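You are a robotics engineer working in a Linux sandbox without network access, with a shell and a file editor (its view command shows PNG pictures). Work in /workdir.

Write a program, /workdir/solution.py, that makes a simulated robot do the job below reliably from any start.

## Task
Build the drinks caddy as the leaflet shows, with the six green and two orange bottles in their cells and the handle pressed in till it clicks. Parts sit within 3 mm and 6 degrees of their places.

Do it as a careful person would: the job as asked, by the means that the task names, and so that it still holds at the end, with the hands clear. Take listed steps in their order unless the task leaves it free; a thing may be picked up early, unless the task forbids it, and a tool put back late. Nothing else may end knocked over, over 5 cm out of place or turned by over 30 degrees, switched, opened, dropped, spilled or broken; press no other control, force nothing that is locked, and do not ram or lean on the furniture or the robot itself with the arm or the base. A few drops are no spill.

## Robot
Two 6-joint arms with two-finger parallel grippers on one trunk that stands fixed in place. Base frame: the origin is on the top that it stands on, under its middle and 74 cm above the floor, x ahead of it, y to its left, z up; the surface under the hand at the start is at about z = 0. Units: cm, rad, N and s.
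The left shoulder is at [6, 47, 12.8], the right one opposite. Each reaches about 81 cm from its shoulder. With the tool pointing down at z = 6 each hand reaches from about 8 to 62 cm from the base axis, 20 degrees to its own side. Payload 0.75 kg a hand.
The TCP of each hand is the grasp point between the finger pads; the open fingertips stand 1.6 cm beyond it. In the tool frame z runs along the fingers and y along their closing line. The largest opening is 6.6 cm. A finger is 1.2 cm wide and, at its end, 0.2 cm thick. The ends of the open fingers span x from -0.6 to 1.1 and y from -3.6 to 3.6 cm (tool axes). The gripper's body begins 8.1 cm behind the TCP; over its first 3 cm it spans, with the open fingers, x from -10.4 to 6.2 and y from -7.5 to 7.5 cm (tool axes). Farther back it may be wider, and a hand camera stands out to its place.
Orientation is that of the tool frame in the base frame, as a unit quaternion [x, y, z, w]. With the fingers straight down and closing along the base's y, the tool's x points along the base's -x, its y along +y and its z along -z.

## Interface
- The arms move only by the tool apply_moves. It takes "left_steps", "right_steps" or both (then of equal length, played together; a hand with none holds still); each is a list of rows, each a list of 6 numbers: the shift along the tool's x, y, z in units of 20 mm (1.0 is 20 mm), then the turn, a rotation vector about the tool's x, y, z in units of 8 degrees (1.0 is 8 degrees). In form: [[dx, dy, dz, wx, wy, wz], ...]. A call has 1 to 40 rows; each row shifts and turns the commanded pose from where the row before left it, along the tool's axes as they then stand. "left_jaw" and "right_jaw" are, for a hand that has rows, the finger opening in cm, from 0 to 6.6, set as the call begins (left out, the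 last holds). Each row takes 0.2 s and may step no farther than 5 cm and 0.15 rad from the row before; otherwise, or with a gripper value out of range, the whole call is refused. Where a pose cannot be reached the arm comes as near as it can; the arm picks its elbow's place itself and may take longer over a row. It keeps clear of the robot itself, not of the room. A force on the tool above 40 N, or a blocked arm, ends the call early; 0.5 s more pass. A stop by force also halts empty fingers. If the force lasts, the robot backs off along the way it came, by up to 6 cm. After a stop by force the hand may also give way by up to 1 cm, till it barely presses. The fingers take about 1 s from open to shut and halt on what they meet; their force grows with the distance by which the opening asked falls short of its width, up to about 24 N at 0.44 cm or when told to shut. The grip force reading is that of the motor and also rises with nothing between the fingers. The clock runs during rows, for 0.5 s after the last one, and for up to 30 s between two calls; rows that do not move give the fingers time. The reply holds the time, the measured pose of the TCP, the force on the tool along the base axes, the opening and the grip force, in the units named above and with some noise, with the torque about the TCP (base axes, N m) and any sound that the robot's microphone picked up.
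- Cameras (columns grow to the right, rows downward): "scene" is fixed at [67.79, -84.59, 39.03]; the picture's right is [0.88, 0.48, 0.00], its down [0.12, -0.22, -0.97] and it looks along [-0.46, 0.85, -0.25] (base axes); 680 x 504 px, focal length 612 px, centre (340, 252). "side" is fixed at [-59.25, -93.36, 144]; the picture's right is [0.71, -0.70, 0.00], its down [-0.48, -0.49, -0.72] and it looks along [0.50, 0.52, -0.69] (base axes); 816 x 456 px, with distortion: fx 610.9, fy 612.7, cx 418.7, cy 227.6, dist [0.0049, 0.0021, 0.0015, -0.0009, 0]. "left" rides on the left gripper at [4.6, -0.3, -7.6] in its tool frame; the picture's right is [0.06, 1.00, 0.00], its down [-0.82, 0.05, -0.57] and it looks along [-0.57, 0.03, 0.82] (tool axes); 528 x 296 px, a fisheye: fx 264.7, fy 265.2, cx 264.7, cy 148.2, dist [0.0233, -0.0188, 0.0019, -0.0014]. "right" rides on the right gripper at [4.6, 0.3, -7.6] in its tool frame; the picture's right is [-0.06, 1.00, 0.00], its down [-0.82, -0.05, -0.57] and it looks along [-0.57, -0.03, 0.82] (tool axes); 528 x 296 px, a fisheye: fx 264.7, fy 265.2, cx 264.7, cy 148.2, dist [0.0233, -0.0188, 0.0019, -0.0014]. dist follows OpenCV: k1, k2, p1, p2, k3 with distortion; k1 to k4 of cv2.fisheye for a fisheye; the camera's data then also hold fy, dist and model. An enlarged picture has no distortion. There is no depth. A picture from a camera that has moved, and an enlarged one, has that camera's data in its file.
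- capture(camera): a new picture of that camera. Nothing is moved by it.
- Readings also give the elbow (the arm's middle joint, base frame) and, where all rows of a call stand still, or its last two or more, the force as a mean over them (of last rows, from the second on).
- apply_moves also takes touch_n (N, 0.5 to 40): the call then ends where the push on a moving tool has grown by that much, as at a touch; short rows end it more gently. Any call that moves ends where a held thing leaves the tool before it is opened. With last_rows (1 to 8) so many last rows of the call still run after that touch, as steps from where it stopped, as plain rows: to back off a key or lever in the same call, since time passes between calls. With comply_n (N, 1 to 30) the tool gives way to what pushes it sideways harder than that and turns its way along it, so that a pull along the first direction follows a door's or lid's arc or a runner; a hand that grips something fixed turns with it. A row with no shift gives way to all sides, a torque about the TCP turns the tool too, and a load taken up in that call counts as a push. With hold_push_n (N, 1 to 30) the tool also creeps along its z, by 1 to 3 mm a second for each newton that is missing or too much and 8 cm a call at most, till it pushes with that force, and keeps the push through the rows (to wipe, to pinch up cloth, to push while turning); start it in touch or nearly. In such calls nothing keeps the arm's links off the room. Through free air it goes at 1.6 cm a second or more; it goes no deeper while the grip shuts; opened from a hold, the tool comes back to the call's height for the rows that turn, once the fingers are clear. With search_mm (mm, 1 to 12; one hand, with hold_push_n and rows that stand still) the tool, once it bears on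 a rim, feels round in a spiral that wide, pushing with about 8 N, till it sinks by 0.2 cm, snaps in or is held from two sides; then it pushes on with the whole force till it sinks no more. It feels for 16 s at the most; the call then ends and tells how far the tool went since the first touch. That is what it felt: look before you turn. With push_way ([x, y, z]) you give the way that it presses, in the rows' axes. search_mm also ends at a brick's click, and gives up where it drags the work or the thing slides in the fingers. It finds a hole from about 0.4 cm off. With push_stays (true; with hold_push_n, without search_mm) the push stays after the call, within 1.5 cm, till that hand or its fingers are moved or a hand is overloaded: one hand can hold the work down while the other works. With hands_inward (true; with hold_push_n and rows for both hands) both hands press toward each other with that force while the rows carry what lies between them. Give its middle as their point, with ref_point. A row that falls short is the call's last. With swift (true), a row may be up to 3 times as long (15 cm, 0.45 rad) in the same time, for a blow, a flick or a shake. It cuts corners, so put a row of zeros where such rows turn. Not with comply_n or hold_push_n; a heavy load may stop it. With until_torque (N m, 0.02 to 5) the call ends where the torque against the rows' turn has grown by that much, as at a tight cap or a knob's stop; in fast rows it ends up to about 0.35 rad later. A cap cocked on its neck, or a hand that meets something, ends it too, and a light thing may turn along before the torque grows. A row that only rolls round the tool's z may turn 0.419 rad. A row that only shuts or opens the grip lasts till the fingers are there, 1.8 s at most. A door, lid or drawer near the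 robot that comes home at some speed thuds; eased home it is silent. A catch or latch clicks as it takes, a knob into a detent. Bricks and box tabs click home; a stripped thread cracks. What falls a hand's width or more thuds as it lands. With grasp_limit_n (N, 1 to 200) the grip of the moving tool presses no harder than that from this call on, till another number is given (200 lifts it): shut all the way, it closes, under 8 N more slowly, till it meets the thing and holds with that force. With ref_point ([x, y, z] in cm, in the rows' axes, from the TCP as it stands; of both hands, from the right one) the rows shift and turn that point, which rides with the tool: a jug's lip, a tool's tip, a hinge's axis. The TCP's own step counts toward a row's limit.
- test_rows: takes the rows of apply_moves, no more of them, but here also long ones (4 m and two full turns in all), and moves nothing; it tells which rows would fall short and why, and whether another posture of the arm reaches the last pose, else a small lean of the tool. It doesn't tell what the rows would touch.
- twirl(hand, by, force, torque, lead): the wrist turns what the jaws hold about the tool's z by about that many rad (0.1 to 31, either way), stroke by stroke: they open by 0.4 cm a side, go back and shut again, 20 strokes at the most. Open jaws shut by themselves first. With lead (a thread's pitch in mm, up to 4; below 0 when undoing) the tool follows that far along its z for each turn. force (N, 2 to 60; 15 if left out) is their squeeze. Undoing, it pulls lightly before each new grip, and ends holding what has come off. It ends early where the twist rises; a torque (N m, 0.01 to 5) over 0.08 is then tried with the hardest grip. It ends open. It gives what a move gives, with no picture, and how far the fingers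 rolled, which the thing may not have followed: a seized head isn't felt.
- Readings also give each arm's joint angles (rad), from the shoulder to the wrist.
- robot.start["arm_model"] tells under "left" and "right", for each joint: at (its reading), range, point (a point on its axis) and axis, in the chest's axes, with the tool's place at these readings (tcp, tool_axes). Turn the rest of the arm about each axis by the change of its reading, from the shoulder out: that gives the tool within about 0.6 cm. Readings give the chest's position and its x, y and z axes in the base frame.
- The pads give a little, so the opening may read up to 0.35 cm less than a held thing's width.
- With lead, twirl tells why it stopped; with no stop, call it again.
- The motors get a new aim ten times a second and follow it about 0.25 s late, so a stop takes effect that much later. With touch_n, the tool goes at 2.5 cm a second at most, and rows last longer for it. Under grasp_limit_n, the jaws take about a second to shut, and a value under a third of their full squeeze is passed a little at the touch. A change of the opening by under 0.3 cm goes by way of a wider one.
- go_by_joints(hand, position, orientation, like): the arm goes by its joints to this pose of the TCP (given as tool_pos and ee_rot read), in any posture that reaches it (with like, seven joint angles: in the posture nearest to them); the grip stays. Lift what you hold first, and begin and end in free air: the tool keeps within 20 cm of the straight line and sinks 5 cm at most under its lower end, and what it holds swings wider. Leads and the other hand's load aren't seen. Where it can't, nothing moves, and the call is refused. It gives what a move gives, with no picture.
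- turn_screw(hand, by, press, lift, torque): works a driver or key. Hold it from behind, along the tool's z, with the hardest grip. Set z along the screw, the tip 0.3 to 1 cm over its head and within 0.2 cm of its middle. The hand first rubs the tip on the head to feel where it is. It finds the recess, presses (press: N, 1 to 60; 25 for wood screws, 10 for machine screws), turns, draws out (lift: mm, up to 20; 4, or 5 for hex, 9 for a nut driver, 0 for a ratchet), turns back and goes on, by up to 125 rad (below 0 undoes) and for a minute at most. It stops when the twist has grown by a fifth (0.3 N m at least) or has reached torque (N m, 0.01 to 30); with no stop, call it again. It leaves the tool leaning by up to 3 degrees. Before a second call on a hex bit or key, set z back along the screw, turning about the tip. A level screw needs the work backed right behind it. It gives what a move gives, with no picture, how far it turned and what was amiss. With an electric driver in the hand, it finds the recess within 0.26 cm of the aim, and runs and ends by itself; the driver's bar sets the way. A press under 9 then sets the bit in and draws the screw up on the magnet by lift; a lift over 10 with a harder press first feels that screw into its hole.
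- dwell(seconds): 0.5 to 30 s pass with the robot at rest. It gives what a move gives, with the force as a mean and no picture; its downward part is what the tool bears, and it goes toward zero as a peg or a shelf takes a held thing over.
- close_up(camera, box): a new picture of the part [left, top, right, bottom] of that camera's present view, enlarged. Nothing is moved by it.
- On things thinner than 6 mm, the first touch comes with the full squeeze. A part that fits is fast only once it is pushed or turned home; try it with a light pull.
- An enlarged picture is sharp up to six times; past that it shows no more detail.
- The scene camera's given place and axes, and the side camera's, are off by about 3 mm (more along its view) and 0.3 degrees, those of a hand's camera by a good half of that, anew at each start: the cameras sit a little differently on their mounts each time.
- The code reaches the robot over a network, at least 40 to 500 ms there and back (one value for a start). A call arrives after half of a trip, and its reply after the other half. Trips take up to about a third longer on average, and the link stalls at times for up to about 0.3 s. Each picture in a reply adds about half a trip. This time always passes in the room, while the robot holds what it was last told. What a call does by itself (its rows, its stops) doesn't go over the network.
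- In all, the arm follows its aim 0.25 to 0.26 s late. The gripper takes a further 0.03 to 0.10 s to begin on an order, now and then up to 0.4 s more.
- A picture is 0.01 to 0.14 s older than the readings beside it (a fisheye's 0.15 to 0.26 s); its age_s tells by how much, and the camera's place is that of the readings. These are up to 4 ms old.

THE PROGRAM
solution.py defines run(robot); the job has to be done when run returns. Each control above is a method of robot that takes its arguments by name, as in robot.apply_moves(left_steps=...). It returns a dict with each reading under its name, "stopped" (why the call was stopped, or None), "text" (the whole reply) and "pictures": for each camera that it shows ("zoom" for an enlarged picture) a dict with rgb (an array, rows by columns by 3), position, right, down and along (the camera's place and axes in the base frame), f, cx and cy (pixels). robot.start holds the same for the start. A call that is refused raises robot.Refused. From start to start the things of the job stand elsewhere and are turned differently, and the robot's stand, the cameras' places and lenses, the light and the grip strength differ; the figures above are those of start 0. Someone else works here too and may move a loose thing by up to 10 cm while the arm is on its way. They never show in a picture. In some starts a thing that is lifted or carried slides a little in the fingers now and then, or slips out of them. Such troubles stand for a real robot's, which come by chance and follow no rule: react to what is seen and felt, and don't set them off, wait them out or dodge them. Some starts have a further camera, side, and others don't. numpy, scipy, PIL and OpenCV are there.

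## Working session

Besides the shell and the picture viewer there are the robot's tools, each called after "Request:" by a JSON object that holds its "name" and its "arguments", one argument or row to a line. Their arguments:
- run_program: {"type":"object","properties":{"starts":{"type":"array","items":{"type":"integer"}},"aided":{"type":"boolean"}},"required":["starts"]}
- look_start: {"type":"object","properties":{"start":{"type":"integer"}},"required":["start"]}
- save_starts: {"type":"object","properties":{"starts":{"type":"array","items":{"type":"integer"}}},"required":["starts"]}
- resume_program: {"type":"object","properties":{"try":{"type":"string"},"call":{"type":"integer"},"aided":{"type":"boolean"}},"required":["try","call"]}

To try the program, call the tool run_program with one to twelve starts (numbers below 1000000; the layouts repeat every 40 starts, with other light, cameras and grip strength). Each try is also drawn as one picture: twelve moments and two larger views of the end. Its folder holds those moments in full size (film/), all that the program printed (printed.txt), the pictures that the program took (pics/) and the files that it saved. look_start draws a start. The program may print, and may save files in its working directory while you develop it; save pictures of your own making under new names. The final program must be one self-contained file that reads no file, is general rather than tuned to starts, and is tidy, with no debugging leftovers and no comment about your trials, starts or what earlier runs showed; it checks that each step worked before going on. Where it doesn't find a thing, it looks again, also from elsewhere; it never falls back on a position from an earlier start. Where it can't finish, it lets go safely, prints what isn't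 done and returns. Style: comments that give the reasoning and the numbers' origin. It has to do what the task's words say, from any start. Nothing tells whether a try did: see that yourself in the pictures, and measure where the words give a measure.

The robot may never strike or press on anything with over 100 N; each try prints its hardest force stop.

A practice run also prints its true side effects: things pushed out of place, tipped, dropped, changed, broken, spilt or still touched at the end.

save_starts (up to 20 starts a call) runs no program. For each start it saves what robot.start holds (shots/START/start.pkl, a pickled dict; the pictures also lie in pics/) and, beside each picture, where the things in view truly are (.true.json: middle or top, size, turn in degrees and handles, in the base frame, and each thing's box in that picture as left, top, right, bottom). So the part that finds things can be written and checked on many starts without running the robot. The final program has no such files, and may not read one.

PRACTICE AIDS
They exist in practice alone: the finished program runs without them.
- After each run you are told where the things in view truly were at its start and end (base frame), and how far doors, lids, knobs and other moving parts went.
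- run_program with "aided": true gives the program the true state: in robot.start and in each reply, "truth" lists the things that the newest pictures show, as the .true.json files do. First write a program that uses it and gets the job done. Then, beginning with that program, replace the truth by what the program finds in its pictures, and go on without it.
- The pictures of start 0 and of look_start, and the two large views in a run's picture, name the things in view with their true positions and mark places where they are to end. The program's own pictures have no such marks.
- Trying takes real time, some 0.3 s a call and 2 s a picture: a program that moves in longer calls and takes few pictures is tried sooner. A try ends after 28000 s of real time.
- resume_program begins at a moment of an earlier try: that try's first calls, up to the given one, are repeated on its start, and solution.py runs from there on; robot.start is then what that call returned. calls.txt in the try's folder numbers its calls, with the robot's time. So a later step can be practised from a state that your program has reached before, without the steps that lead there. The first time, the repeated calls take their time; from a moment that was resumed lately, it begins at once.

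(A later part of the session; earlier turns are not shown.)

```bash
cd /workdir && cat src/a_geom.py src/b_shapes.py
```

```text
import contextlib
import itertools

import cv2
import numpy as np
from scipy.optimize import linear_sum_assignment
from scipy.spatial.distance import cdist
from scipy.spatial.transform import Rotation

# --------------------------------------------------------------------------
# Geometry. Lengths are in cm, angles in rad; a pose is a 4 x 4 matrix.
# --------------------------------------------------------------------------

DEG = np.pi / 180
X, Y, Z = np.eye(3)
norm, inverse = np.linalg.norm, np.linalg.inv


def turn(vector):
    """Rotation matrix of a rotation vector, or of each of many."""
    return Rotation.from_rotvec(vector).as_matrix()


def turn_about(axis, angles):
    return turn(np.multiply.outer(angles, axis))


def turn_vector(matrix):
    return Rotation.from_matrix(matrix).as_rotvec()


def pose(place=(0, 0, 0), axes=(X, Y, Z)):
    out = np.zeros(np.broadcast_shapes(np.shape(place)[:-1], np.shape(axes)[:-2]) + (4, 4))
    out[..., :3, :3], out[..., :3, 3], out[..., 3, 3] = axes, place, 1
    return out


def flat_pose(x, y, yaw, z=0.0):
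    return pose((x, y, z), turn_about(Z, yaw))


def yaw_of(frame):
    return np.arctan2(frame[1, 0], frame[0, 0])


def apply(frame, points):
    """Points carried out of a frame, or out of each of many."""
    place = frame[:3, 3] if frame.ndim == 2 else frame[:, None, :3, 3]
    return np.asarray(points, float) @ np.swapaxes(frame[..., :3, :3], -1, -2) + place


def moved_balls(frame, balls):
    return np.c_[apply(frame, balls[:, :3]), balls[:, 3]]


def shifted(frame, shift):
    """The pose moved along the base axes."""
    return pose(frame[..., :3, 3] + shift, frame[..., :3, :3])


def twist_pose(twist):
    """Pose of a twist: three shifts, then a rotation vector."""
    return pose(twist[:3], turn(twist[3:6]))


def twist_of(frame):
    return np.r_[frame[:3, 3], turn_vector(frame[:3, :3])]


def adjoint(frame):
    """Carries a small twist from the frame's own axes to its parent's."""
    out = np.zeros((6, 6))
    out[:3, :3] = out[3:, 3:] = frame[:3, :3]
    out[:3, 3:] = np.cross(frame[:3, 3], frame[:3, :3].T).T
    return out


def blend(first, second, share):
    """The pose a share of the way from the first to the second."""
    swing = turn_vector(first[:3, :3].T @ second[:3, :3])
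    return pose(first[:3, 3] + share * (second[:3, 3] - first[:3, 3]),
                first[:3, :3] @ turn(share * swing))


def unit(vectors):
    vectors = np.asarray(vectors, float)
    return vectors / np.maximum(norm(vectors, axis=-1, keepdims=True), 1e-9)


def wrap(angle, period=2 * np.pi):
    return (angle + period / 2) % period - period / 2


# --------------------------------------------------------------------------
# The shapes of the things, measured in enlarged pictures. Each has its origin
# in the middle of its foot, x along its length and z up.
# --------------------------------------------------------------------------

BOARD = 0.8                     # caddy walls and floor, base plates of the holders
RIM = 6.2                       # top of the caddy's walls
SOCKET_TOP = 6.6
PLATE_HEIGHT = 7.0              # a divider
PLATE_THICKNESS = 0.6
LONG_HALF, SHORT_HALF = 12.45, 6.05
PITCH = 6.4                     # from cell to cell
RACK_PLACES = (9.0, -9.0, -3.0, 3.0)    # y in the rack: the long divider, the short ones
BOTTLE_HEIGHT, BOTTLE_RADIUS, CAP_RADIUS = 15.2, 2.7, 1.5
HANDLE_HEIGHT = 20.7
BAR_LEVEL = 19.45               # middle of the handle's bar over its feet
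LEG_X = 13.85                   # middle of a handle leg and of a socket
SOCKET_FLOOR = 2.0
EDGE_STEP = 0.2                 # spacing of the points on a modelled edge


def box(x, y, z, colour, bevel=0.06, drawn=True):
    """A box from three ranges; one that is not drawn only hides and blocks."""
    limits = np.sort(np.array([x, y, z], float), axis=1)
    return limits[:, 0], limits[:, 1], colour, bevel, drawn


class Outline:
    """Points on the edges of a shape as one eye sees them."""

    def __init__(self, points, along, outward, contour, edge, colour):
        self.points, self.along, self.outward = points, along, outward
        self.contour, self.edge, self.colour = contour, edge, colour

    def __getitem__(self, keep):
        return Outline(*(field[keep] for field in vars(self).values()))

    def __len__(self):
        return len(self.points)

    def __add__(self, other):
        return Outline(*map(np.concatenate, zip(vars(self).values(), vars(other).values())))


class Edges:
    """Rounded edges, each between two faces."""

    def __init__(self, edges):
        """edges: (points, normal of one face, normal of the other, bevel, colour)."""
        self.points = np.vstack([e[0] for e in edges])
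        self.face_a, self.face_b = (
            np.vstack([np.broadcast_to(unit(e[k]), e[0].shape) for e in edges]) for k in (1, 2))
        counts = [len(e[0]) for e in edges]
        self.bevel = np.repeat([e[3] for e in edges], counts)[:, None]
        self.colour = np.repeat([e[4] for e in edges], counts)
        self.edge = np.repeat(np.arange(len(edges)), counts)
        self.along = unit(np.cross(self.face_a, self.face_b))

    def outline(self, eye):
        to_eye = unit(eye - self.points)
        facing = np.sort([(to_eye * self.face_a).sum(1), (to_eye * self.face_b).sum(1)], axis=0)
        corner = self.face_a + self.face_b
        outward = unit(np.cross(self.along, to_eye))
        outward *= np.where((outward * corner).sum(1) < 0, -1, 1)[:, None]
        contour = facing[0] < 0
        # A rounded edge shows where the ray grazes it, or else in its middle.
        bulge = np.where(contour[:, None], outward, unit(corner))
        points = self.points + self.bevel * (bulge - corner)
        # Beside a face seen nearly edge on, a crease merges with the contour.
        keep = (facing[1] > 0) & (contour | (facing[0] > 0.12))
        return Outline(points, self.along, outward, contour, self.edge, self.colour)[keep]


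def line_points(first, last):
    first, last = np.asarray(first, float), np.asarray(last, float)
    count = max(1, int(norm(last - first) / EDGE_STEP))
    return first + (np.arange(count)[:, None] + 0.5) / count * (last - first)


def filling_balls(low, high, spacing=2.0):
    """A grid of balls (x, y, z, radius) that fills a box out to its corners."""
    radius = (high - low).min() / 2
    lines = [np.linspace(a + radius, b - radius, 1 + int((b - a - 2 * radius) / spacing + 0.7))
             for a, b in zip(low, high)]
    return np.array(list(itertools.product(*lines, [radius])))


class BoxShape:
    """A thing made of boxes."""

    period = np.pi                      # the turn about z after which it looks the same

    def __init__(self, boxes):
        self.low = np.array([b[0] for b in boxes])
        self.high = np.array([b[1] for b in boxes])
        self.colour = boxes[0][2]
        self.middle = (self.low.min(0) + self.high.max(0)) / 2
        self.half = self.high.max(0) - self.middle
        self.balls = np.vstack([filling_balls(low, high) for low, high in zip(self.low, self.high)])
        edges = []
        for (low, high, colour, bevel, drawn), axis, sign_a, sign_b in itertools.product(
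                boxes, range(3), (-1, 1), (-1, 1)):
            along, face_a, face_b = np.roll(np.eye(3), -axis, axis=0) * [[1], [sign_a], [sign_b]]
            half = (high - low) / 2
            middle = low + half * (1 + face_a + face_b)
            points = line_points(middle - along * half, middle + along * half)
            # Where another box joins on, there is no edge.
            joined = np.minimum(self.distance(points + 0.04 * face_a - 0.02 * face_b),
                                self.distance(points + 0.04 * face_b - 0.02 * face_a)) < 0
            if drawn and not joined.all():
                edges.append((points[~joined], face_a, face_b, bevel, colour))
        self.edges = Edges(edges) if edges else None

    def outline(self, eye):
        outline = self.edges.outline(eye)
        return outline[~self.hides(eye, outline.points, shrink=0.07, spare=0.5)]

    def distance(self, points):
        """Signed distance from the surface."""
        points = points[..., None, :]
        beyond = np.maximum(self.low - points, points - self.high)
        return (norm(np.maximum(beyond, 0), axis=-1) + np.minimum(beyond.max(-1), 0)).min(-1)

    def hides(self, eye, points, shrink=0.0, spare=0.1):
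        """Which points lie behind the shape, by more than the spare length."""
        ray = (points - eye)[:, None, :] + 1e-9
        near, far = (self.low + shrink - eye) / ray, (self.high - shrink - eye) / ray
        enter, leave = np.minimum(near, far).max(2), np.maximum(near, far).min(2)
        return ((enter < leave) & (leave > 0) & (enter < 1 - spare / norm(ray, axis=2))).any(1)


class BottleShape:
    """A bottle; its glass hardly shows, so label, drink and cap are outlined."""

    DRUMS = np.array([(BOTTLE_RADIUS, 0.0, 10.6), (2.35, 10.6, 11.7), (1.9, 11.7, 12.6),
                      (CAP_RADIUS, 12.6, BOTTLE_HEIGHT)])          # radius, foot, top
    SIDES = (((2.71, 1.4), (2.71, 8.8)), ((2.4, 10.5), (1.85, 11.7)),
             ((CAP_RADIUS, 13.8), (CAP_RADIUS, 15.1)))             # (radius, z) to (radius, z)
    period = 15 * DEG                   # any turn would do; grips are tried in these steps
    middle = np.array([0, 0, BOTTLE_HEIGHT / 2])
    half = np.array([BOTTLE_RADIUS, BOTTLE_RADIUS, BOTTLE_HEIGHT / 2])
    balls = np.array([(0, 0, z, BOTTLE_RADIUS) for z in (2.7, 4.5, 6.3, 8.1)] + [(0, 0, 10.5, 2.2), (0, 0, 14.0, 1.5)]
                     + [(1.8 * np.cos(a), 1.8 * np.sin(a), 0.9, 0.9) for a in np.arange(8) * np.pi / 4])

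    def __init__(self, colour):
        self.colour = colour
        edges = []
        for radius, level, face, bevel in ((CAP_RADIUS, BOTTLE_HEIGHT, Z, 0.12), (2.5, 0.2, -Z, 0.3)):
            angles = np.linspace(0, 2 * np.pi, 4 * int(1.6 * radius / EDGE_STEP), endpoint=False)
            for arc in np.split(angles, 4):
                radial = np.c_[np.cos(arc), np.sin(arc), 0 * arc]
                edges.append((radius * radial + level * Z, radial, face, bevel, colour))
        self.edges = Edges(edges)

    def outline(self, eye):
        outline = self.edges.outline(eye)
        for number, (((r0, z0), (r1, z1)), sign) in enumerate(itertools.product(self.SIDES, (-1, 1))):
            # The ray grazes a cone along one of its straight lines.
            slope = (r1 - r0) / (z1 - z0)
            cosine = (r0 + slope * (eye[2] - z0)) / max(norm(eye[:2]), 1e-6)
            if abs(cosine) < 0.9:
                angle = np.arctan2(eye[1], eye[0]) + sign * np.arccos(cosine)
                radial = np.array([np.cos(angle), np.sin(angle), 0])
                points = line_points(r0 * radial + z0 * Z, r1 * radial + z1 * Z)
                count = len(points)
                outline += Outline(points, np.tile(unit(slope * radial + Z), (count, 1)),
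                                   np.tile(unit(radial - slope * Z), (count, 1)), np.ones(count, bool),
                                   np.full(count, 8 + number), np.full(count, self.colour))
        return outline[~self.hides(eye, outline.points, shrink=0.3, spare=0.8)]

    def distance(self, points):
        radius, foot, top = self.DRUMS.T
        across = norm(points[..., :2], axis=-1)[..., None] - radius
        along = np.maximum(foot - points[..., 2:], points[..., 2:] - top)
        return (np.hypot(np.maximum(across, 0), np.maximum(along, 0))
                + np.minimum(np.maximum(across, along), 0)).min(-1)

    def hides(self, eye, points, shrink=0.0, spare=0.1):
        radius, foot, top = self.DRUMS.T
        ray = points - eye + 1e-9
        flat = (ray[:, :2] ** 2).sum(1)[:, None]
        nearest = -(ray[:, :2] @ eye[:2])[:, None] / flat
        chord = nearest ** 2 - (eye[:2] @ eye[:2] - (radius - shrink) ** 2) / flat
        half = np.sqrt(np.maximum(chord, 0))
        lower, upper = (foot + shrink - eye[2]) / ray[:, 2:], (top - shrink - eye[2]) / ray[:, 2:]
        enter = np.maximum(nearest - half, np.minimum(lower, upper))
        leave = np.minimum(nearest + half, np.maximum(lower, upper))
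        return ((enter < leave) & (leave > 0) & (enter < 1 - spare / norm(ray, axis=1)[:, None])).any(1)


def caddy_shape():
    """An open box, 25 x 12.2 inside, with pairs of ribs for the dividers and a socket at each end."""
    boxes = [box((-13.3, 13.3), (-6.9, 6.9), (0, BOARD), "brown")]
    wall = (BOARD, RIM)
    for s in (-1, 1):
        boxes += [box((-13.3, 13.3), (6.1 * s, 6.9 * s), wall, "brown"),
                  box((12.5 * s, 13.3 * s), (-6.1, 6.1), wall, "brown"),
                  box((13.3 * s, 14.68 * s), (-1.33, 1.33), (2.2, SOCKET_TOP), "black", 0.03)]
        for rib in (np.array([0.35, 0.75]), np.array([-0.35, -0.75])):
            boxes.append(box((12.1 * s, 12.5 * s), rib, wall, "brown", drawn=False))
            boxes += [box(x + rib, (5.7 * s, 6.1 * s), wall, "brown", drawn=False) for x in (-PITCH, 0, PITCH)]
    return BoxShape(boxes)


def divider_shape(half, slots, slots_up):
    """A plate with slots 0.73 wide through half its height."""
    thick = (-PLATE_THICKNESS / 2, PLATE_THICKNESS / 2)
    lower, upper = (0, PLATE_HEIGHT / 2), (PLATE_HEIGHT / 2, PLATE_HEIGHT)
    cuts = np.r_[-half, np.add.outer(slots, (-0.365, 0.365)).ravel(), half].reshape(-1, 2)
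    return BoxShape([box((-half, half), thick, lower if slots_up else upper, "wood")]
                    + [box(x, thick, upper if slots_up else lower, "wood") for x in cuts])


def rack_shape():
    pegs = [box((x - 0.7, x + 0.7), (y + 0.38 * s, y + 0.98 * s), (BOARD, 2.6), "wood", drawn=False)
            for x, y, s in itertools.product((-4.2, 4.2), RACK_PLACES, (-1, 1))]
    return BoxShape([box((-7, 7), (-11, 11), (0, BOARD), "wood")] + pegs)


def handle_shape():
    legs = [box((s * (LEG_X - 0.5), s * (LEG_X + 0.5)), (-1, 1), (0, HANDLE_HEIGHT), "black") for s in (-1, 1)]
    bar = box((0.5 - LEG_X, LEG_X - 0.5), (-1, 1), (BAR_LEVEL - 0.85, BAR_LEVEL + 0.85), "wood", 0.4)
    return BoxShape(legs + [bar])


def stand_shape():
    cheeks = [box((x - 1.5, x + 1.5), (1.08 * s, 1.88 * s), (BOARD, 4.0), "wood", drawn=False)
              for x, s in itertools.product((-LEG_X, LEG_X), (-1, 1))]
    return BoxShape([box((-16.5, 16.5), (-3.5, 3.5), (0, BOARD), "wood")] + cheeks)


def leaflet_shape():
    """A sheet 42 wide on a wedge 19.3 deep and 26.5 high that rises along x, as a flight of steps."""
    return BoxShape([box((19.3 * (share - 0.5), 9.65), (-21, 21), (26.5 * share, 26.5 * (share + 1 / 12)),
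                         "white", drawn=False) for share in np.arange(12) / 12])
```

```bash
cd /workdir && cat src/c_view.py src/d_arm.py
```

```text
# --------------------------------------------------------------------------
# Pictures, and fitting a shape's outline to the edges in one
# --------------------------------------------------------------------------

class Lens:
    """Maps points in a camera's frame (right, down, along) to pixels."""

    def __init__(self, picture):
        self.height, self.width = picture["rgb"].shape[:2]
        self.focus = np.array([picture["f"], picture.get("fy", picture["f"])])
        # The given centre counts from a pixel's corner, arrays from its middle.
        self.centre = np.array([picture["cx"], picture["cy"]]) - 0.5
        self.model = picture.get("model")
        self.dist = picture.get("dist")

    def project(self, points):
        depth = np.maximum(points[..., 2:], 1e-3)
        flat = points[..., :2] / depth
        if self.model == "fisheye":
            radius = np.maximum(norm(flat, axis=-1, keepdims=True), 1e-9)
            angle = np.arctan(radius)
            flat = flat * angle / radius * np.polyval(np.r_[self.dist[::-1], 1], angle ** 2)
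        elif self.dist is not None:
            k1, k2, p1, p2, k3 = self.dist
            flat = np.clip(flat, -2, 2)
            square = (flat ** 2).sum(-1, keepdims=True)
            skew = np.array([p2, p1])
            flat = flat * (np.polyval([k3, k2, k1, 1], square) + 2 * (flat @ skew)[..., None]) + square * skew
        return flat * self.focus + self.centre

    def shows(self, pixels, border=3):
        return ((pixels >= border) & (pixels < np.array([self.width, self.height]) - 1 - border)).all(-1)

    def box_round(self, pixels, margin):
        """A box to enlarge, within the six times that are sharp; None if it would gain little."""
        size = np.array([self.width, self.height])
        span = np.clip(np.ptp(pixels, axis=0) + 2 * margin, self.width / 6, size)
        span = np.minimum(np.maximum(span, 0.6 * span.max()), size)
        corner = np.clip((pixels.min(0) + pixels.max(0) - span) / 2, 0, size - span)
        return [int(value) for value in np.r_[corner, corner + span]] if span[0] < 0.7 * self.width else None


def sample(image, pixels):
    """Values of an image at an M x N x 2 array of pixel positions."""
    return cv2.remap(image, np.ascontiguousarray(pixels, np.float32), None, cv2.INTER_LINEAR,
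                     borderMode=cv2.BORDER_REPLICATE)


def ramp(values, zero, one):
    return np.clip((values - zero) / (one - zero), 0, 1)


def tints(rgb):
    """Log ratios red/green and green/blue, which shade and exposure leave alone."""
    logs = np.log(rgb + 6.0)
    return logs[..., :2] - logs[..., 1:]


class Picture:
    """A picture with maps of how well each pixel suits each colour."""

    def __init__(self, picture, table_tint):
        self.lens = Lens(picture)
        # Blur mixes amounts of light, which go about with the square of a pixel's value;
        # only in those terms does an edge stay where it is.
        self.light = cv2.GaussianBlur(np.asarray(picture["rgb"], np.float32) ** 2, (0, 0), 0.7)
        self.rgb = np.sqrt(self.light)
        grey = self.rgb.mean(2)
        self.bright = np.percentile(grey[::4, ::4], 92)
        # Tints count from the table's, which takes out the camera's colour cast.
        red, yellow = np.moveaxis(tints(self.rgb) - np.float32(table_tint), 2, 0)
        light = grey / self.bright
        # In these terms pale wood lies along rust = 0.03 and the caddy along rust = 0.18; orange
        # is as warm as the caddy's shaded parts, but lighter.
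        warm, rust = red + yellow, red - 0.52 * yellow
        plain = ramp(np.abs(red), 0.2, 0.1)
        self.colours = {
            "green": ramp(-red, 0.12, 0.35),
            "orange": ramp(red, 0.2, 0.35) * ramp(warm * light, 0.18, 0.36),
            "brown": ramp(rust, 0.05, 0.12) * ramp(warm, 0.08, 0.2) * ramp(warm * light, 0.55, 0.35),
            "wood": ramp(np.abs(rust - 0.03), 0.12, 0.06) * ramp(warm, 0.06, 0.16) * ramp(warm, 0.8, 0.6),
            "black": plain * ramp(light, 0.5, 0.32),
            "white": plain * ramp(light, 0.35, 0.5) * ramp(-warm, 0.05, 0.11),
            "table": plain * ramp(light, 0.35, 0.5) * ramp(np.abs(warm), 0.11, 0.05),
        }

    def edges_across(self, pixels, normals, outline, reach, stride):
        """Looks for edges along each normal, up to reach steps of stride pixels either way.

        Gives, for each point and step, how clear an edge there is (0 to 1) and its offset in pixels.
        """
        steps = np.arange(-reach - 2, reach + 3) * stride
        line = pixels[:, None] + steps[:, None] * normals[:, None]
        aside = normals[:, None, ::-1] * [1, -1] * max(stride, 1.2)
        light = self.light if stride <= 1 else cv2.GaussianBlur(self.light, (0, 0), 0.5 * stride)
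        left, middle, right = (sample(light, line + k * aside) for k in (-1, 0, 1))
        profile = (left + middle + right) / 3
        slope = norm(profile[:, 2:] - profile[:, :-2], axis=2)
        before, here, after = slope[:, :-2], slope[:, 1:-1], slope[:, 2:]
        peak = (here >= before) & (here > after)
        offsets = steps[2:-2] + stride * peak * (before - after) / np.minimum(2 * (before + after) - 4 * here, -1e-6)
        # Clear means a step of a tenth in brightness, running the way the model's edge runs.
        level = np.sqrt(norm(profile[:, 2:-2], axis=2)) + 1
        contrast = (here / (2 * level * (level + 0.23 * self.bright))) ** 2
        crossing = norm(left - right, axis=2)[:, 2:-2] / (here + 1e-6)
        clear = peak * contrast / (contrast + 0.045 ** 2) * ramp(crossing, 0.9, 0.4)
        for colour in set(outline.colour):
            mine = outline.colour == colour
            suits = sample(self.colours[colour], line[mine])
            inside = np.maximum(suits[:, :-4], suits[:, 1:-3])
            outside = np.maximum(suits[:, 4:], suits[:, 3:-1])
            clear[mine] *= 0.1 + 0.9 * np.where(outline.contour[mine, None], inside, np.minimum(inside, outside))
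        return clear, offsets


class Trace:
    """A shape's visible outline at one pose in a picture, and how it moves with that pose."""

    def __init__(self, lens, shape, placed, hidden, spacing=4.0):
        outline = shape.outline(inverse(placed)[:3, 3])
        outline = outline[lens.shows(lens.project(apply(placed, outline.points)))]
        pixels = lens.project(apply(placed, outline.points))
        motion = np.stack([lens.project(apply(placed, outline.points + 0.01 * axis)) - pixels
                           for axis in (X, Y, Z)], axis=2) / 0.01
        along = np.einsum("npk,nk->np", motion, outline.along)
        # Thin the points out to an even spacing in the picture.
        marks = np.cumsum(norm(along, axis=1)) * EDGE_STEP // spacing
        keep = np.flatnonzero(np.diff(marks, prepend=0) > 0)
        keep = keep[~hidden(outline.points[keep])]
        self.outline, self.pixels, motion = outline[keep], pixels[keep], motion[keep]
        normals = unit(along[keep, ::-1] * [1, -1])
        gain = np.einsum("np,npk->nk", normals, motion)
        sign = np.where((gain * self.outline.outward).sum(1) < 0, -1, 1)[:, None]
        self.normals, gain = normals * sign, gain * sign
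        self.scale = norm(gain, axis=1)                         # pixels per cm
        self.jacobian = np.c_[gain, np.cross(self.outline.points, gain)]

    def weights(self, found):
        """Inverse variances; the points of one edge share a bias, so they count as about two."""
        count = np.bincount(self.outline.edge, found)[self.outline.edge]
        bias = np.hypot(0.3, self.scale * np.where(self.outline.contour, 0.015, 0.03))
        return found / (0.4 ** 2 + count * bias ** 2 / 2)


class Match:
    """The pose that a picture gives a shape, with the information it holds on it."""

    def __init__(self, placed, information, pull, support, count):
        self.placed, self.information, self.pull = placed, information, pull
        self.support, self.count = support, count


def nearest_edges(clear, offsets, expected, width):
    """For each point, the clearest edge near its expected offset: weight and offset."""
    weight = clear * np.exp(-0.5 * ((offsets - expected[:, None]) / width[:, None]) ** 2)
    best = weight.argmax(1)[:, None]
    return np.take_along_axis(weight, best, 1)[:, 0], np.take_along_axis(offsets, best, 1)[:, 0]


def settle(trace, clear, offsets, twist, prior, prior_twist, widths):
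    """Least squares on the nearest edges, with a tolerance that narrows from pass to pass."""
    for width in widths:
        found, target = nearest_edges(clear, offsets, trace.jacobian @ twist, np.hypot(width, 0.03 * trace.scale))
        weighted = trace.jacobian.T * trace.weights(found)
        information = weighted @ trace.jacobian
        twist = np.linalg.solve(information + prior, weighted @ target + prior @ prior_twist)
    return twist, found, information, weighted @ target


def likely_twists(picture, trace, spread, rng, draws=1500):
    """Searches the whole spread of a pose for the places where most of the outline lies on edges.

    Each draw pins the least certain point to one of the edges near it, which
    narrows down the other points, and goes on so till all are pinned.
    """
    jacobian, prior = trace.jacobian, np.linalg.inv(spread)
    sigma = np.sqrt(np.einsum("nk,kl,nl->n", jacobian, spread, jacobian))
    span = 3 * np.percentile(sigma, 90) + 3
    stride = max(1.0, span / 50)
    reach = int(span / stride)
    clear, offsets = picture.edges_across(trace.pixels, trace.normals, trace.outline, reach, stride)
    soft = np.pad(cv2.GaussianBlur(clear, (7, 1), 1.2), ((0, 0), (1, 1)))
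    best = [np.zeros(6)]
    for _ in range(6):
        twists, left = np.zeros((draws // 6, 6)), spread.copy()
        for _ in range(9):
            variance = np.einsum("nk,kl,nl->n", jacobian, left, jacobian)
            point = np.argmax(variance * rng.random(len(variance)) ** 2 * clear.max(1))
            total = variance[point] + (0.7 * stride) ** 2
            gap = offsets[point] - (twists @ jacobian[point])[:, None]
            odds = np.cumsum((clear[point] ** 2 + 0.002) * np.exp(-0.5 * gap ** 2 / total) + 1e-30, axis=1)
            chosen = (odds < rng.random((len(odds), 1)) * odds[:, -1:]).sum(1)
            gain = left @ jacobian[point] / total
            twists += gap[np.arange(len(gap)), chosen][:, None] * gain
            left -= np.outer(gain, gain) * total
        columns = np.clip(np.rint(twists @ jacobian.T / stride).astype(int) + reach + 1, 0, 2 * reach + 2)
        best += list(twists[np.argsort(-soft[np.arange(len(soft)), columns].sum(1))[:2]])
    results = [settle(trace, clear, offsets, twist, prior, np.zeros(6), stride * np.array([2.5, 1.8, 1.2]))[:2]
               for twist in best]
    results.sort(key=lambda r: 0.5 * r[0] @ prior @ r[0] - r[1].sum())
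    distinct = []
    for twist, _ in results:
        if all(np.abs(jacobian @ (twist - other)).max() > 3 * stride for other in distinct):
            distinct.append(twist)
    return distinct[:3], stride


def match_outline(picture, shape, expected, spread, hidden):
    """Fits a shape near its expected pose in the camera's frame; None if too little of it is in view.

    spread is the covariance of that pose in the shape's own axes, and hidden
    tells which points of the shape lie behind other things.
    """
    trace = Trace(picture.lens, shape, expected, hidden)
    if len(trace.pixels) < 12:
        return None
    prior = np.linalg.inv(spread)
    starts, stride = likely_twists(picture, trace, spread, np.random.default_rng(0))
    best, best_score = None, -np.inf
    for twist in starts:
        placed = expected
        for widths in ((3.0 * stride, 2.0 * stride, 1.5), (1.8, 1.2, 1.0)):
            placed = placed @ twist_pose(twist)
            trace = Trace(picture.lens, shape, placed, hidden)
            if len(trace.pixels) < 12:
                break
            clear, offsets = picture.edges_across(trace.pixels, trace.normals, trace.outline, int(2.5 * widths[0]), 1.0)
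            back = twist_of(inverse(placed) @ expected)
            twist, found, information, pull = settle(trace, clear, offsets, np.zeros(6), prior, back, widths)
        else:
            score = (found - 0.2).sum() - 0.5 * (twist - back) @ prior @ (twist - back)
            if score > best_score:
                best_score = score
                best = Match(placed @ twist_pose(twist), information, pull - information @ twist,
                             found.mean(), len(found))
    return best


# --------------------------------------------------------------------------
# The arms' kinematics and bulk
# --------------------------------------------------------------------------

class Kinematics:
    """A waist, a shoulder, an elbow and a ball wrist (roll, pitch, roll), taken from the arm model.

    Places count from the shoulder. Angles are those of the readings without the
    unused third one, with the left arm's mirrored joints counted like the right's.
    """

    USED = [0, 1, 3, 4, 5, 6]

    def __init__(self, model, chest):
        points = np.array(model["point"])[self.USED] + chest
        self.shoulder = points[1]
        self.upper, self.fore = norm(points[2] - points[1]), norm(points[4] - points[2])
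        self.hand = norm(np.array(model["tcp"]) + chest - points[4])
        mirror = np.sign(model["axis"][0][2])
        self.signs = np.array([mirror, 1, 1, mirror, 1, mirror])
        at = self.angles(model["at"])
        upper = turn(-at[0] * Z) @ (points[2] - points[1])
        self.crook = np.arctan2(upper[0], upper[2]) - at[1]     # the elbow sits ahead of the upper arm
        self.limits = np.array(model["range"])[self.USED]
        # The robot won't quite straighten its elbow, and the rolls of a straight wrist would spin.
        self.limits[2, 0], self.limits[4, 0] = self.crook + 0.2, 0.2

    def angles(self, reading):
        return np.array(reading)[self.USED] * self.signs

    def slack(self, angles):
        """How far the nearest joint limit is; below 0, the angles are out of reach."""
        return np.minimum(angles - self.limits[:, 0], self.limits[:, 1] - angles).min(-1)

    def solve(self, tool):
        """Joint angles for a tool pose, or for each of many."""
        wrist = tool[..., :3, 3] - self.hand * tool[..., :3, 2]
        span = norm(wrist, axis=-1)
        waist, line = np.arctan2(wrist[..., 1], wrist[..., 0]), np.arccos(wrist[..., 2] / span)
        gap = self.upper ** 2 - self.fore ** 2
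        upper = line - np.arccos(np.clip((span ** 2 + gap) / (2 * self.upper * span), -1, 1))
        fore = line + np.arccos(np.clip((span ** 2 - gap) / (2 * self.fore * span), -1, 1))
        bend = turn_about(Y, -fore) @ turn_about(Z, -waist) @ tool[..., :3, :3]
        return np.stack([waist, upper - self.crook, fore - upper + self.crook,
                         np.arctan2(bend[..., 1, 2], bend[..., 0, 2]), np.arccos(np.clip(bend[..., 2, 2], -1, 1)),
                         np.arctan2(bend[..., 2, 1], -bend[..., 2, 0])], axis=-1)

    def chain(self, angles):
        """The tool's pose, a point on each joint's axis, and the axes."""
        lengths = (0, self.upper, self.fore, 0, self.hand, 0)
        angles = angles + np.array([0, self.crook, -self.crook, 0, 0, 0])
        frame, place, points, axes = np.eye(3), np.zeros_like(angles[..., :3]), [], []
        for angle, axis, length in zip(angles.T, (Z, Y, Y, Z, Y, Z), lengths):
            frame = frame @ turn_about(axis, angle)
            points.append(place)
            axes.append(frame @ axis)
            place = place + length * frame[..., 2]
        return pose(place, frame), np.array(points), np.array(axes)

    def jacobian(self, angles):
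        """The tool's twist, in its own axes, for each joint's turn."""
        tool, points, axes = self.chain(angles)
        return np.c_[np.cross(axes, tool[:3, 3] - points) @ tool[:3, :3], axes @ tool[:3, :3]].T


# The gripper as balls (x, y, z, radius) in the tool frame, measured in pictures.
FINGER_BALLS = np.array([           # y counts from the finger's inner face
    (-0.1, 0.15, 1.3, 0.35), (0.5, 0.15, 1.3, 0.35), (-0.4, 0.35, 0.5, 0.5), (0.55, 0.4, 0.5, 0.55),
    (-0.6, 0.65, -0.6, 0.75), (0.65, 0.7, -0.6, 0.8), (-0.9, 1.0, -2.0, 1.1), (0.7, 1.15, -2.0, 1.1),
    (-1.2, 1.4, -3.7, 1.4), (0.95, 1.6, -3.7, 1.4), (-1.5, 1.6, -5.6, 1.7), (1.2, 1.9, -5.4, 1.7)])
HAND_BALLS = np.array(
    [(-0.5, y, -8.9, 2.3) for y in (-6, -3, 0, 3, 6)]                           # the fingers' rail
    + [(5.05, 0, -8.6, 1.7), (3.0, 0, -10.0, 1.8), (-1.7, 0, -12.0, 3.8),       # camera, its bracket, motor
       (-7.2, 0, -12.6, 2.9), (-10.0, 0, -12.0, 3.0),                           # second camera
       (0, 0, -16.3, 4.0), (0, 0, -20.0, 4.2)])                                 # wrist


def hand_balls(opening):
    finger = FINGER_BALLS + (0, opening / 2, 0, 0)
    return np.vstack([finger, finger * (1, -1, 1, 1), HAND_BALLS])
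```

```bash
cd /workdir && cat src/e_estimate.py src/f_motion.py
```

```text
# --------------------------------------------------------------------------
# One Kalman filter holds everything uncertain: where the things are, where
# the cameras sit, and how the arms differ from their readings. Every outline
# matched in a picture thus also calibrates the arm that carries the camera.
# --------------------------------------------------------------------------

class Estimator:
    def __init__(self):
        self.nodes, self.covariance = [], np.zeros((0, 0))

    def enrol(self, node):
        self.nodes.append(node)
        self.covariance = np.pad(self.covariance, (0, 6))
        return slice(6 * len(self.nodes) - 6, 6 * len(self.nodes))

    def snapshot(self):
        return self.covariance.copy(), [dict(vars(node)) for node in self.nodes]

    def restore(self, snapshot):
        self.covariance = snapshot[0].copy()
        for node, state in zip(self.nodes, snapshot[1]):
            vars(node).update(state)

    def relation(self, viewer, node):
        """A node's pose in a viewer's frame, that pose's Jacobian and its covariance."""
        placed = inverse(viewer.pose) @ node.pose
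        jacobian = node.jacobian() - adjoint(inverse(placed)) @ viewer.jacobian()
        return placed, jacobian, jacobian @ self.covariance @ jacobian.T

    def update(self, viewer, node, match):
        """Takes in a match; iterated, since the first corrections are some degrees."""
        done = np.zeros(len(self.covariance))
        for _ in range(3):
            placed, jacobian, spread = self.relation(viewer, node)
            gap = twist_of(inverse(match.placed) @ placed) - jacobian @ done
            gain = self.covariance @ jacobian.T @ inverse(np.eye(6) + match.information @ spread)
            step = gain @ (match.pull - match.information @ gap) - done
            for other in self.nodes:
                other.correct(step[other.slot])
            done += step
        left = self.covariance - gain @ match.information @ jacobian @ self.covariance
        self.covariance = (left + left.T) / 2


class Node:
    """A pose relative to a parent; its error is a twist in its own axes."""

    def __init__(self, estimator, local, sigma, parent=None):
        self.estimator, self.slot = estimator, estimator.enrol(self)
        self.reset(local, sigma, parent)

    def reset(self, local, sigma, parent=None):
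        self.local, self.parent = local, parent
        self.estimator.covariance[self.slot] = self.estimator.covariance[:, self.slot] = 0
        self.loosen(sigma)

    def loosen(self, sigma):
        self.estimator.covariance[self.slot, self.slot] += np.diag(np.square(sigma))

    @property
    def pose(self):
        return self.parent.pose @ self.local if self.parent else self.local

    def jacobian(self):
        """How the pose's twist depends on the filter's state."""
        if self.parent:
            out = adjoint(inverse(self.local)) @ self.parent.jacobian()
        else:
            out = np.zeros((6, len(self.estimator.covariance)))
        out[:, self.slot] = self.own_jacobian()
        return out

    def own_jacobian(self):
        return np.eye(6)

    def correct(self, step):
        self.local = self.local @ twist_pose(step)


class Tool(Node):
    """The tool's true pose; its six errors are the offsets of the joints from their readings."""

    def __init__(self, estimator, kinematics):
        # The tool lies 2 to 6 degrees off its reading, mostly through the wrist.
        shoulder = Node(estimator, pose(kinematics.shoulder), evenly(0.4, 0.006))
        super().__init__(estimator, None, (0.015, 0.012, 0.012, 0.045, 0.04, 0.05), shoulder)
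        self.kinematics, self.angles, self.offsets = kinematics, np.zeros(6), np.zeros(6)

    def read(self, angles):
        self.angles = angles
        self.local = self.kinematics.chain(angles + self.offsets)[0]

    def own_jacobian(self):
        return self.kinematics.jacobian(self.angles + self.offsets)

    def correct(self, step):
        self.offsets = self.offsets + step
        self.read(self.angles)


def evenly(shift, angle):
    """Uncertainty of a pose that is free in all ways."""
    return np.repeat((shift, angle), 3)


def standing(shift, yaw):
    """Uncertainty of a thing that stands on a level top."""
    return np.array((shift, shift, 0.02, 0.002, 0.002, yaw))


def gripped(shift, swing):
    """Uncertainty of a thing between flat pads that close along its y."""
    return np.array((shift, 0.04, shift, 0.008, swing, 0.008))


# --------------------------------------------------------------------------
# Moving an arm
# --------------------------------------------------------------------------

OPEN = 6.6
# How far each joint trails its command through friction, from slow sweeps both ways.
FRICTION_LAG = np.array([0.004, 0.010, 0.0075, 0.0035, 0.002, 0.002])
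JOINT_SLACK = 0.05              # room kept to the joint limits, for that lag and for sag
BRISK, CAREFUL, SLOW = 3.5, 1.2, 0.4        # cm a row at the fastest point of a move


class Trouble(Exception):
    """A step did not work out."""


class Arm:
    def __init__(self, robot, side, estimator):
        self.robot, self.side = robot, side
        self.kinematics = Kinematics(robot.start["arm_model"][side], np.array(robot.start["chest position"]))
        self.tool = Tool(estimator, self.kinematics)
        self.held = None
        self.hold = Node(estimator, pose(), evenly(0, 0), self.tool)    # how the held thing has slid
        self.read(robot.start)
        self.opening = OPEN
        self.command = self.tool.angles
        self.bias = np.zeros(6)         # command less reading, friction aside: mostly sag

    def read(self, reply):
        self.tool.read(self.kinematics.angles(reply[self.side + "_joint angles"]))
        self.width = reply[self.side + "_width"]
        self.force = np.array(reply[self.side + "_ft_force"])

    def solve(self, tools):
        """The readings at which the tool truly has these poses."""
        return self.kinematics.solve(inverse(self.tool.parent.pose) @ tools) - self.tool.offsets

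    def reaches(self, angles, spare=0.0):
        return self.kinematics.slack(angles) > JOINT_SLACK + spare

    def balls(self, angles=None, opening=None, load=None):
        """The arm as balls, for each row of angles; load is more balls, in the tool frame."""
        angles = np.atleast_2d(self.tool.angles if angles is None else angles)
        tool, points, axes = self.kinematics.chain(angles + self.tool.offsets)
        hand = hand_balls(self.width if opening is None else opening)
        hand = hand if load is None else np.vstack([hand, load])
        elbow, wrist = points[2][:, None], points[4][:, None]
        corner = 0.96 * elbow - self.kinematics.crook * np.cross(axes[1][:, None], elbow)
        share = np.arange(1, 8)[:, None] / 7
        centres = np.hstack([apply(tool, hand[:, :3]), wrist + share * (elbow - wrist), share[2:] * corner])
        radii = np.r_[hand[:, 3], [3.8] * 6, 4.6, [3.2] * 4, 4.0]       # forearm to elbow, upper arm to its corner
        return np.dstack([apply(self.tool.parent.pose, centres), np.broadcast_to(radii, centres.shape[:2])])

    def load(self):
        """The held thing's balls in the tool frame."""
        if self.held:
            return moved_balls(self.hold.local @ self.held.local, self.held.shape.balls)
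        return None

    def holding_at(self, frame):
        """The tool pose that gives the held thing this pose."""
        return frame @ inverse(self.hold.local @ self.held.local)

    def timing(self, first, last, pace):
        """Shares of the way from one posture to another, one a row, easing in and out."""
        tools = self.kinematics.chain(np.linspace(first, last, 9))[0]
        length = 8 * norm(np.diff(tools[:, :3, 3], axis=0), axis=1).max()
        swing = 8 * norm(turn_vector(inverse(tools[:-1, :3, :3]) @ tools[1:, :3, :3]), axis=1).max()
        # A turn counts at a lever of 32 cm, which keeps brisk rows under the limit of 0.15 rad.
        count = 1 + int(np.pi / 2 * max(length, 32 * swing, 25 * np.abs(last - first).max()) / pace)
        return (1 - np.cos(np.pi * np.arange(1, count + 1) / count)) / 2

    def follow(self, postures, pace):
        """Goes through postures by the joints, slowing at each so that no corner is cut."""
        ends = [self.tool.angles] + list(postures)
        self.play(np.vstack([a + self.timing(a, b, pace)[:, None] * (b - a) for a, b in zip(ends, ends[1:])]))

    def glide(self, tool, pace=CAREFUL, free=True):
        """Takes the tool straight to a pose; free tells that it will touch nothing there."""
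        shares = self.timing(self.tool.angles, self.solve(tool), pace)
        path = self.solve(np.array([blend(self.tool.pose, tool, share) for share in shares]))
        jump = np.abs(np.diff(path, axis=0, prepend=[self.tool.angles])).max()
        if not self.reaches(path, -0.6 * JOINT_SLACK).all() or jump > 0.5:
            raise Trouble("the %s arm can't reach that far" % self.side)
        return self.play(path, free)

    def settle(self, tool, tolerance, tries=4):
        """Repeats a short move till the readings show the tool there."""
        for _ in range(tries):
            miss = twist_of(inverse(tool) @ self.tool.pose)
            note('  settle', miss[:3], miss[3:] / DEG)  #DEV
            if norm(miss[:3]) < tolerance and norm(miss[3:]) < tolerance / 12:
                break
            self.glide(tool, SLOW)

    def play(self, path, free=True):
        """Makes the readings follow a path: each joint's command leads it by its sag and friction."""
        lead, commands = np.zeros(6), []
        for step, angles in zip(np.diff(path, axis=0, prepend=[self.tool.angles]), path):
            lead = np.clip(lead + step / 0.002, -1, 1)
            commands.append(angles + self.bias + lead * FRICTION_LAG)
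        travel = np.abs(path[-1] - self.tool.angles)
        reply = self.send(commands + commands[-1:])     # a still row, as pictures are a little old
        if free:
            self.bias += (path[-1] - self.tool.angles) * np.where(travel > 0.02, 0.9, 0.5)
        # The offsets drift a little with the posture.
        self.tool.loosen(np.full(6, 0.0003 + 0.002 * np.sqrt(min(travel.max(), 1.0))))
        return reply

    def send(self, commands):
        """Sends joint commands as rows, and returns the last reply."""
        for first in range(0, len(commands), 40):
            batch = commands[first:first + 40]
            tools = self.kinematics.chain(np.array([self.command] + batch))[0]
            rows = [(twist_of(step) / evenly(2.0, 8 * DEG)).tolist() for step in inverse(tools[:-1]) @ tools[1:]]
            reply = self.robot.apply_moves(**{self.side + "_steps": rows, self.side + "_jaw": self.opening})
            self.read(reply)
            self.command = batch[-1]
            if reply["stopped"] or "out of reach" in reply["text"]:
                # The robot now counts its rows from where the tool has got to.
                self.command = self.tool.angles
                note('STOP', reply['text'])  #DEV
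                raise Trouble("the %s arm stopped: %s" % (self.side, reply["stopped"] or "out of reach"))
        return reply

    def set_jaws(self, opening):
        """Opens or shuts the fingers; the still rows outlast their delay and their second of travel."""
        self.opening = opening
        self.send([self.command] * 6)
```

```bash
cd /workdir && cat src/g_world.py src/h_search.py
```

```text
# --------------------------------------------------------------------------
# The world as the robot knows it: things, cameras and what is in the way
# --------------------------------------------------------------------------

# The robot's own fixed parts as balls: the two arm bases, and the mast that leans back between them.
FIXED_BALLS = np.array([(6, y, z, r) for y in (-47, 47) for z, r in ((1, 9.0), (11, 4.5))]
                       + [(0, 0, 2, 6.0), (-0.5, 0, 8, 4.0)]
                       + [(-0.27 * (z - 6), 0, z, 3.0) for z in range(13, 80, 5)])


class Thing(Node):
    def __init__(self, estimator, name, shape):
        super().__init__(estimator, pose(), evenly(0, 0))
        self.name, self.shape = name, shape
        self.known = False

    def put(self, local, sigma, parent=None):
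        self.reset(local, sigma, parent)
        self.known = True

    def points(self):
        return apply(self.pose, self.shape.balls[:, :3])

    def overlaps(self, points):
        """Whether a good share of the points lie within its bounds."""
        return (np.abs(apply(inverse(self.pose), points) - self.shape.middle) < self.shape.half).all(1).mean() > 0.25


def camera_pose(picture):
    axes = Rotation.from_matrix(np.c_[picture["right"], picture["down"], picture["along"]])
    return pose(picture["position"], axes.as_matrix())


class Camera(Node):
    def __init__(self, estimator, name, picture, arm):
        self.name, self.arm, self.lens = name, arm, Lens(picture)
        self.table_tints = []
        # The uncertainties are those stated for the cameras' mounts.
        if arm:
            self.mount = inverse(arm.tool.pose) @ camera_pose(picture)
            super().__init__(estimator, self.mount, evenly(0.2, 0.004), arm.tool)
        else:
            super().__init__(estimator, camera_pose(picture), (0.35, 0.35, 0.8, 0.006, 0.006, 0.006))

    def learn_tint(self, picture):
        """Notes the table's tint: that of the lightest spots where the table lies between the arms."""
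        spots = np.array(list(itertools.product(range(10, 50, 2), range(-46, 48, 2), [0])))
        pixels = self.lens.project(apply(inverse(camera_pose(picture)), spots))
        pixels = pixels[self.lens.shows(pixels)]
        if len(pixels):
            rgb = sample(cv2.blur(np.float32(picture["rgb"]), (3, 3)), pixels[None])[0]
            self.table_tints.append(tints(rgb[rgb.sum(1) >= 0.8 * np.percentile(rgb.sum(1), 90)]))


class View(Picture):
    """A picture, with how the arms stood when it was taken."""

    def __init__(self, picture, camera, arms):
        super().__init__(picture, np.median(np.vstack(camera.table_tints), axis=0))
        self.camera = camera
        self.postures = [arm.tool.angles for arm in arms]


class World:
    def __init__(self, robot):
        self.robot, self.estimator = robot, Estimator()
        self.arms = [Arm(robot, side, self.estimator) for side in ("left", "right")]
        sides = {arm.side: arm for arm in self.arms}
        self.cameras = {name: Camera(self.estimator, name, picture, sides.get(name))
                        for name, picture in robot.start["pictures"].items()}
        self.fixed_cameras = [camera for camera in self.cameras.values() if not camera.arm]
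        self.things = []
        self.caddy = self.add("caddy", caddy_shape())
        self.rack = self.add("divider holder", rack_shape())
        self.stand = self.add("handle holder", stand_shape())
        self.handle = self.add("handle", handle_shape())
        self.long = self.add("long divider", divider_shape(LONG_HALF, (-PITCH, 0, PITCH), True))
        self.shorts = [self.add("short divider", divider_shape(SHORT_HALF, (0,), False)) for _ in range(3)]
        self.greens = [self.add("green bottle", BottleShape("green")) for _ in range(6)]
        self.oranges = [self.add("orange bottle", BottleShape("orange")) for _ in range(2)]
        self.leaflet = self.add("leaflet", leaflet_shape())

    def add(self, name, shape):
        self.things.append(Thing(self.estimator, name, shape))
        return self.things[-1]

    def known(self, but=()):
        return [thing for thing in self.things if thing.known and thing not in but]

    def other(self, arm):
        return self.arms[1 - self.arms.index(arm)]

    def robot_balls(self):
        return np.vstack([FIXED_BALLS] + [arm.balls()[0] for arm in self.arms])

    def gaps(self, balls, more_balls, but=(), floor=True):
        """Each ball's distance from the table, the walls, the things and some other balls."""
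        centres, radii = balls[..., :3].reshape(-1, 3), balls[..., 3].ravel()
        things = self.known(but)
        # Walls stand close behind the table's far and left edges, so the room is
        # taken to end with the leaflet, the outermost thing, or just past the left arm's base.
        corner = np.maximum((72, 61), self.leaflet.points().max(0)[:2] + 1)
        others = np.vstack([FIXED_BALLS, more_balls])
        gaps = np.minimum(np.minimum(centres[:, 2] if floor else np.inf, (corner - centres[:, :2]).min(1)),
                          (cdist(centres, others[:, :3]) - others[:, 3]).min(1))
        for thing in things:
            local = apply(inverse(thing.pose), centres)
            near = (np.abs(local - thing.shape.middle) - thing.shape.half).max(1) < radii + 5
            gaps[near] = np.minimum(gaps[near], thing.shape.distance(local[near]))
        return np.minimum(gaps - radii, 5).reshape(balls.shape[:-1])

    def hidden(self, eye, points, balls, but=()):
        """Which points the balls or the things hide from an eye."""
        centres, radii = balls[:, :3] - eye, balls[:, 3] + 0.1
        outside = norm(centres, axis=1) > radii
        along = unit(points - eye) @ centres[outside].T
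        hidden = ((along > np.sqrt(((centres ** 2).sum(1) - radii ** 2)[outside]))
                  & (along < norm(points - eye, axis=1)[:, None])).any(1)
        for thing in self.known(but):
            back = inverse(thing.pose)
            hidden[~hidden] = thing.shape.hides(apply(back, eye), apply(back, points[~hidden]))
        return hidden

    def shoot(self, camera, points=None):
        """A new view; if points are given, enlarged round them, and None if they are out of sight."""
        box = None
        if points is not None:
            local = apply(inverse(camera.pose), points)
            pixels = camera.lens.project(local)
            seen = camera.lens.shows(pixels) & ~self.hidden(camera.pose[:3, 3], points, self.robot_balls(), self.things)
            if seen.mean() < 0.15:
                return None
            box = camera.lens.box_round(pixels[seen], 3.5 * camera.lens.focus[0] / np.median(norm(local[seen], axis=1)))
        if box:
            picture = self.robot.close_up(camera=camera.name, box=box)["pictures"]["zoom"]
        else:
            picture = self.robot.capture(camera=camera.name)["pictures"][camera.name]
        return self.view_of(camera, picture)

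    def view_of(self, camera, picture):
        if camera.arm:
            # The camera's given place is a fresher and finer reading of the arm than the last reply's.
            kinematics = camera.arm.kinematics
            tool = shifted(camera_pose(picture) @ inverse(camera.mount), -kinematics.shoulder)
            camera.arm.tool.read(kinematics.solve(tool))
        return View(picture, camera, self.arms)

    @contextlib.contextmanager
    def as_in(self, view):
        """Reckons, for a while, with the arms where they were for an earlier view."""
        now = [arm.tool.angles for arm in self.arms]
        for arm, angles in zip(self.arms, view.postures):
            arm.tool.read(angles)
        try:
            yield
        finally:
            for arm, angles in zip(self.arms, now):
                arm.tool.read(angles)

    def hider(self, camera, thing):
        eye, frame, balls = camera.pose[:3, 3], thing.pose, self.robot_balls()
        return lambda points: self.hidden(eye, apply(frame, points), balls, [thing])

    def match(self, view, thing):
        with self.as_in(view):
            placed, _, spread = self.estimator.relation(view.camera, thing)
            return match_outline(view, thing.shape, placed, spread + np.diag(evenly(0.02, 0.001) ** 2),
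                                 self.hider(view.camera, thing))

    def accept(self, view, thing, match):
        with self.as_in(view):
            self.estimator.update(view.camera, thing, match)


# --------------------------------------------------------------------------
# Finding things: colours seen from many sides suggest places on the table,
# and a place is believed once the thing's outline fits there
# --------------------------------------------------------------------------

TABLE_GRID = np.stack(np.meshgrid(np.arange(-4.0, 84), np.arange(-72.0, 80), 0.0, indexing="ij"), -1)[:, :, 0]
GOOD_SUPPORT = 0.42             # true outlines get 0.5 to 0.9, false ones up to about 0.3


def colour_evidence(world, views, colour, points):
    """Near 1 where all views show the colour at the points, below 0 where some show the bare table."""
    suits = bare = 0
    for view in views:
        with world.as_in(view):
            pixels = view.lens.project(apply(inverse(view.camera.pose), points))
        shown = view.lens.shows(pixels)
        suits = suits + shown * sample(view.colours[colour], pixels)
        bare = bare + shown * sample(view.colours["table"], pixels)
    return (suits - 2 * bare) / (suits + 2 * bare + 1)


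def likely_places(world, views, colour, points, weights, yaws):
    """Yields the poses on the table that give these points the most evidence of a colour, best first."""
    layers = points[:, 2] // 3
    scores = np.zeros((len(yaws),) + TABLE_GRID.shape[:2])
    reach = int(norm(points[:, :2], axis=1).max()) + 1.5
    for layer in np.unique(layers):
        mine = layers == layer
        evidence = colour_evidence(world, views, colour, TABLE_GRID + points[mine, 2].mean() * Z)
        for score, yaw in zip(scores, yaws):
            x, y, _ = apply(flat_pose(0, 0, yaw), points[mine]).T
            kernel = np.histogram2d(x, y, np.arange(-reach, reach + 1), weights=weights[mine])[0]
            score += cv2.filter2D(evidence, -1, kernel / np.abs(weights).sum(), borderType=cv2.BORDER_CONSTANT)
    while scores.max() > 0.1:
        best, row, column = np.unravel_index(scores.argmax(), scores.shape)
        x, y, _ = TABLE_GRID[row, column]
        note('  place', colour, x, y, yaws[best] / DEG, scores.max())  #DEV
        yield flat_pose(x, y, yaws[best])
        alike = np.abs(wrap(yaws - yaws[best])) < 25 * DEG
        scores[alike[:, None, None] & (norm(TABLE_GRID - (x, y, 0), axis=2) < 3.5)] = -1


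def refine(world, views, things):
    """Fits things to views, the plainest sight first. Gives the outlines' mean support."""
    sights = []
    for view, thing in itertools.product(views, things):
        with world.as_in(view):
            placed = inverse(view.camera.pose) @ thing.pose
            sights.append((len(Trace(view.lens, thing.shape, placed, world.hider(view.camera, thing)).pixels), view, thing))
    found, total = 0.0, 10.0            # a few points alone prove nothing
    for count, view, thing in sorted(sights, key=lambda sight: -sight[0]):
        match = world.match(view, thing) if count >= 20 else None
        if match:
            found, total = found + match.support * match.count, total + match.count
            keep('match', view.camera.name, thing.name, match.support, match.count)  #DEV
            if match.support > GOOD_SUPPORT:
                world.accept(view, thing, match)
    return found / total


def find(world, views, things, contents=()):
    """Finds things of one kind standing on the table. contents are (part, pose, sigma) of what a holder holds."""
    shape, missing = things[0].shape, [thing for thing in things if not thing.known]
    points = np.vstack([shape.balls[:, :3]] + [apply(local, part.shape.balls[:, :3])
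                                               for part, local, _ in contents if part.shape.colour == shape.colour])
    yaws = np.arange(0, 2 * np.pi if contents else shape.period, 6 * DEG)
    places = likely_places(world, views, shape.colour, points, np.ones(len(points)), yaws)
    failures = 0
    while missing and failures < 6:
        place = next(places, None)
        if place is None:
            break
        if any(thing.overlaps(apply(place, points)) for thing in world.known([world.leaflet])):
            continue
        before = world.estimator.snapshot()
        missing[0].put(place, standing(1.2, 5 * DEG))
        for part, local, sigma in contents:
            part.put(local, sigma, missing[0])
        support = refine(world, views, missing[:1] + [part for part, _, _ in contents])
        note('  found?', missing[0].name, support, missing[0].pose[:3, 3], yaw_of(missing[0].pose) / DEG)  #DEV
        if support > 0.33:
            missing.pop(0)
        else:
            world.estimator.restore(before)
            failures += 1


def find_leaflet(world, views):
    """The leaflet is only an obstacle, so its colour places it well enough: white, with table before and beside it."""
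    sheet = [(19.3 * (z / 26.5 - 0.5), y, z) for y in range(-20, 21) for z in (1, 4)]
    around = [(-11.5, y, 0) for y in range(-20, 21)] + [(x, y, 0) for x in range(-10, 0) for y in (-25, -23, 23)]
    weights = np.r_[np.ones(len(sheet)), -np.ones(len(around))]
    places = likely_places(world, views, "white", np.array(sheet + around), weights, np.arange(-9, 10, 3) * DEG)
    place = next(places, None)
    if place is not None:
        world.leaflet.put(place, standing(0, 0))


def find_missing(world, views):
    """Looks for every thing whose place isn't known; the caddy first, as it calibrates the cameras best."""
    in_stand = [(world.handle, pose(BOARD * Z), (0.2, 0.05, 0.02, 0.015, 0.002, 0.005))]
    in_rack = [(plate, pose((0, y, BOARD)), (0.15, 0.05, 0.02, 0.02, 0.002, 0.008))
               for plate, y in zip([world.long] + world.shorts, RACK_PLACES)]
    for things, contents in (([world.caddy], []), ([world.stand], in_stand), ([world.rack], in_rack),
                             (world.greens, []), (world.oranges, [])):
        if not all(thing.known for thing in things):
            find(world, views, things, [entry for entry in contents if not entry[0].known])
    if not world.leaflet.known:
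        find_leaflet(world, views)


def track(world, views, thing, loose, sigmas):
    """Refits a thing that may have shifted at the loose node, and gives its outline's support.

    The sigmas widen; a wider one is believed only where it fits clearly better.
    """
    before, best, after = world.estimator.snapshot(), -1.0, None
    for sigma in sigmas:
        world.estimator.restore(before)
        loose.loosen(sigma)
        support = refine(world, views, [thing])
        note('  track', thing.name, sigma[0], support)  #DEV
        if support > best + 0.06:
            best, after = support, world.estimator.snapshot()
    world.estimator.restore(after)
    return best
```

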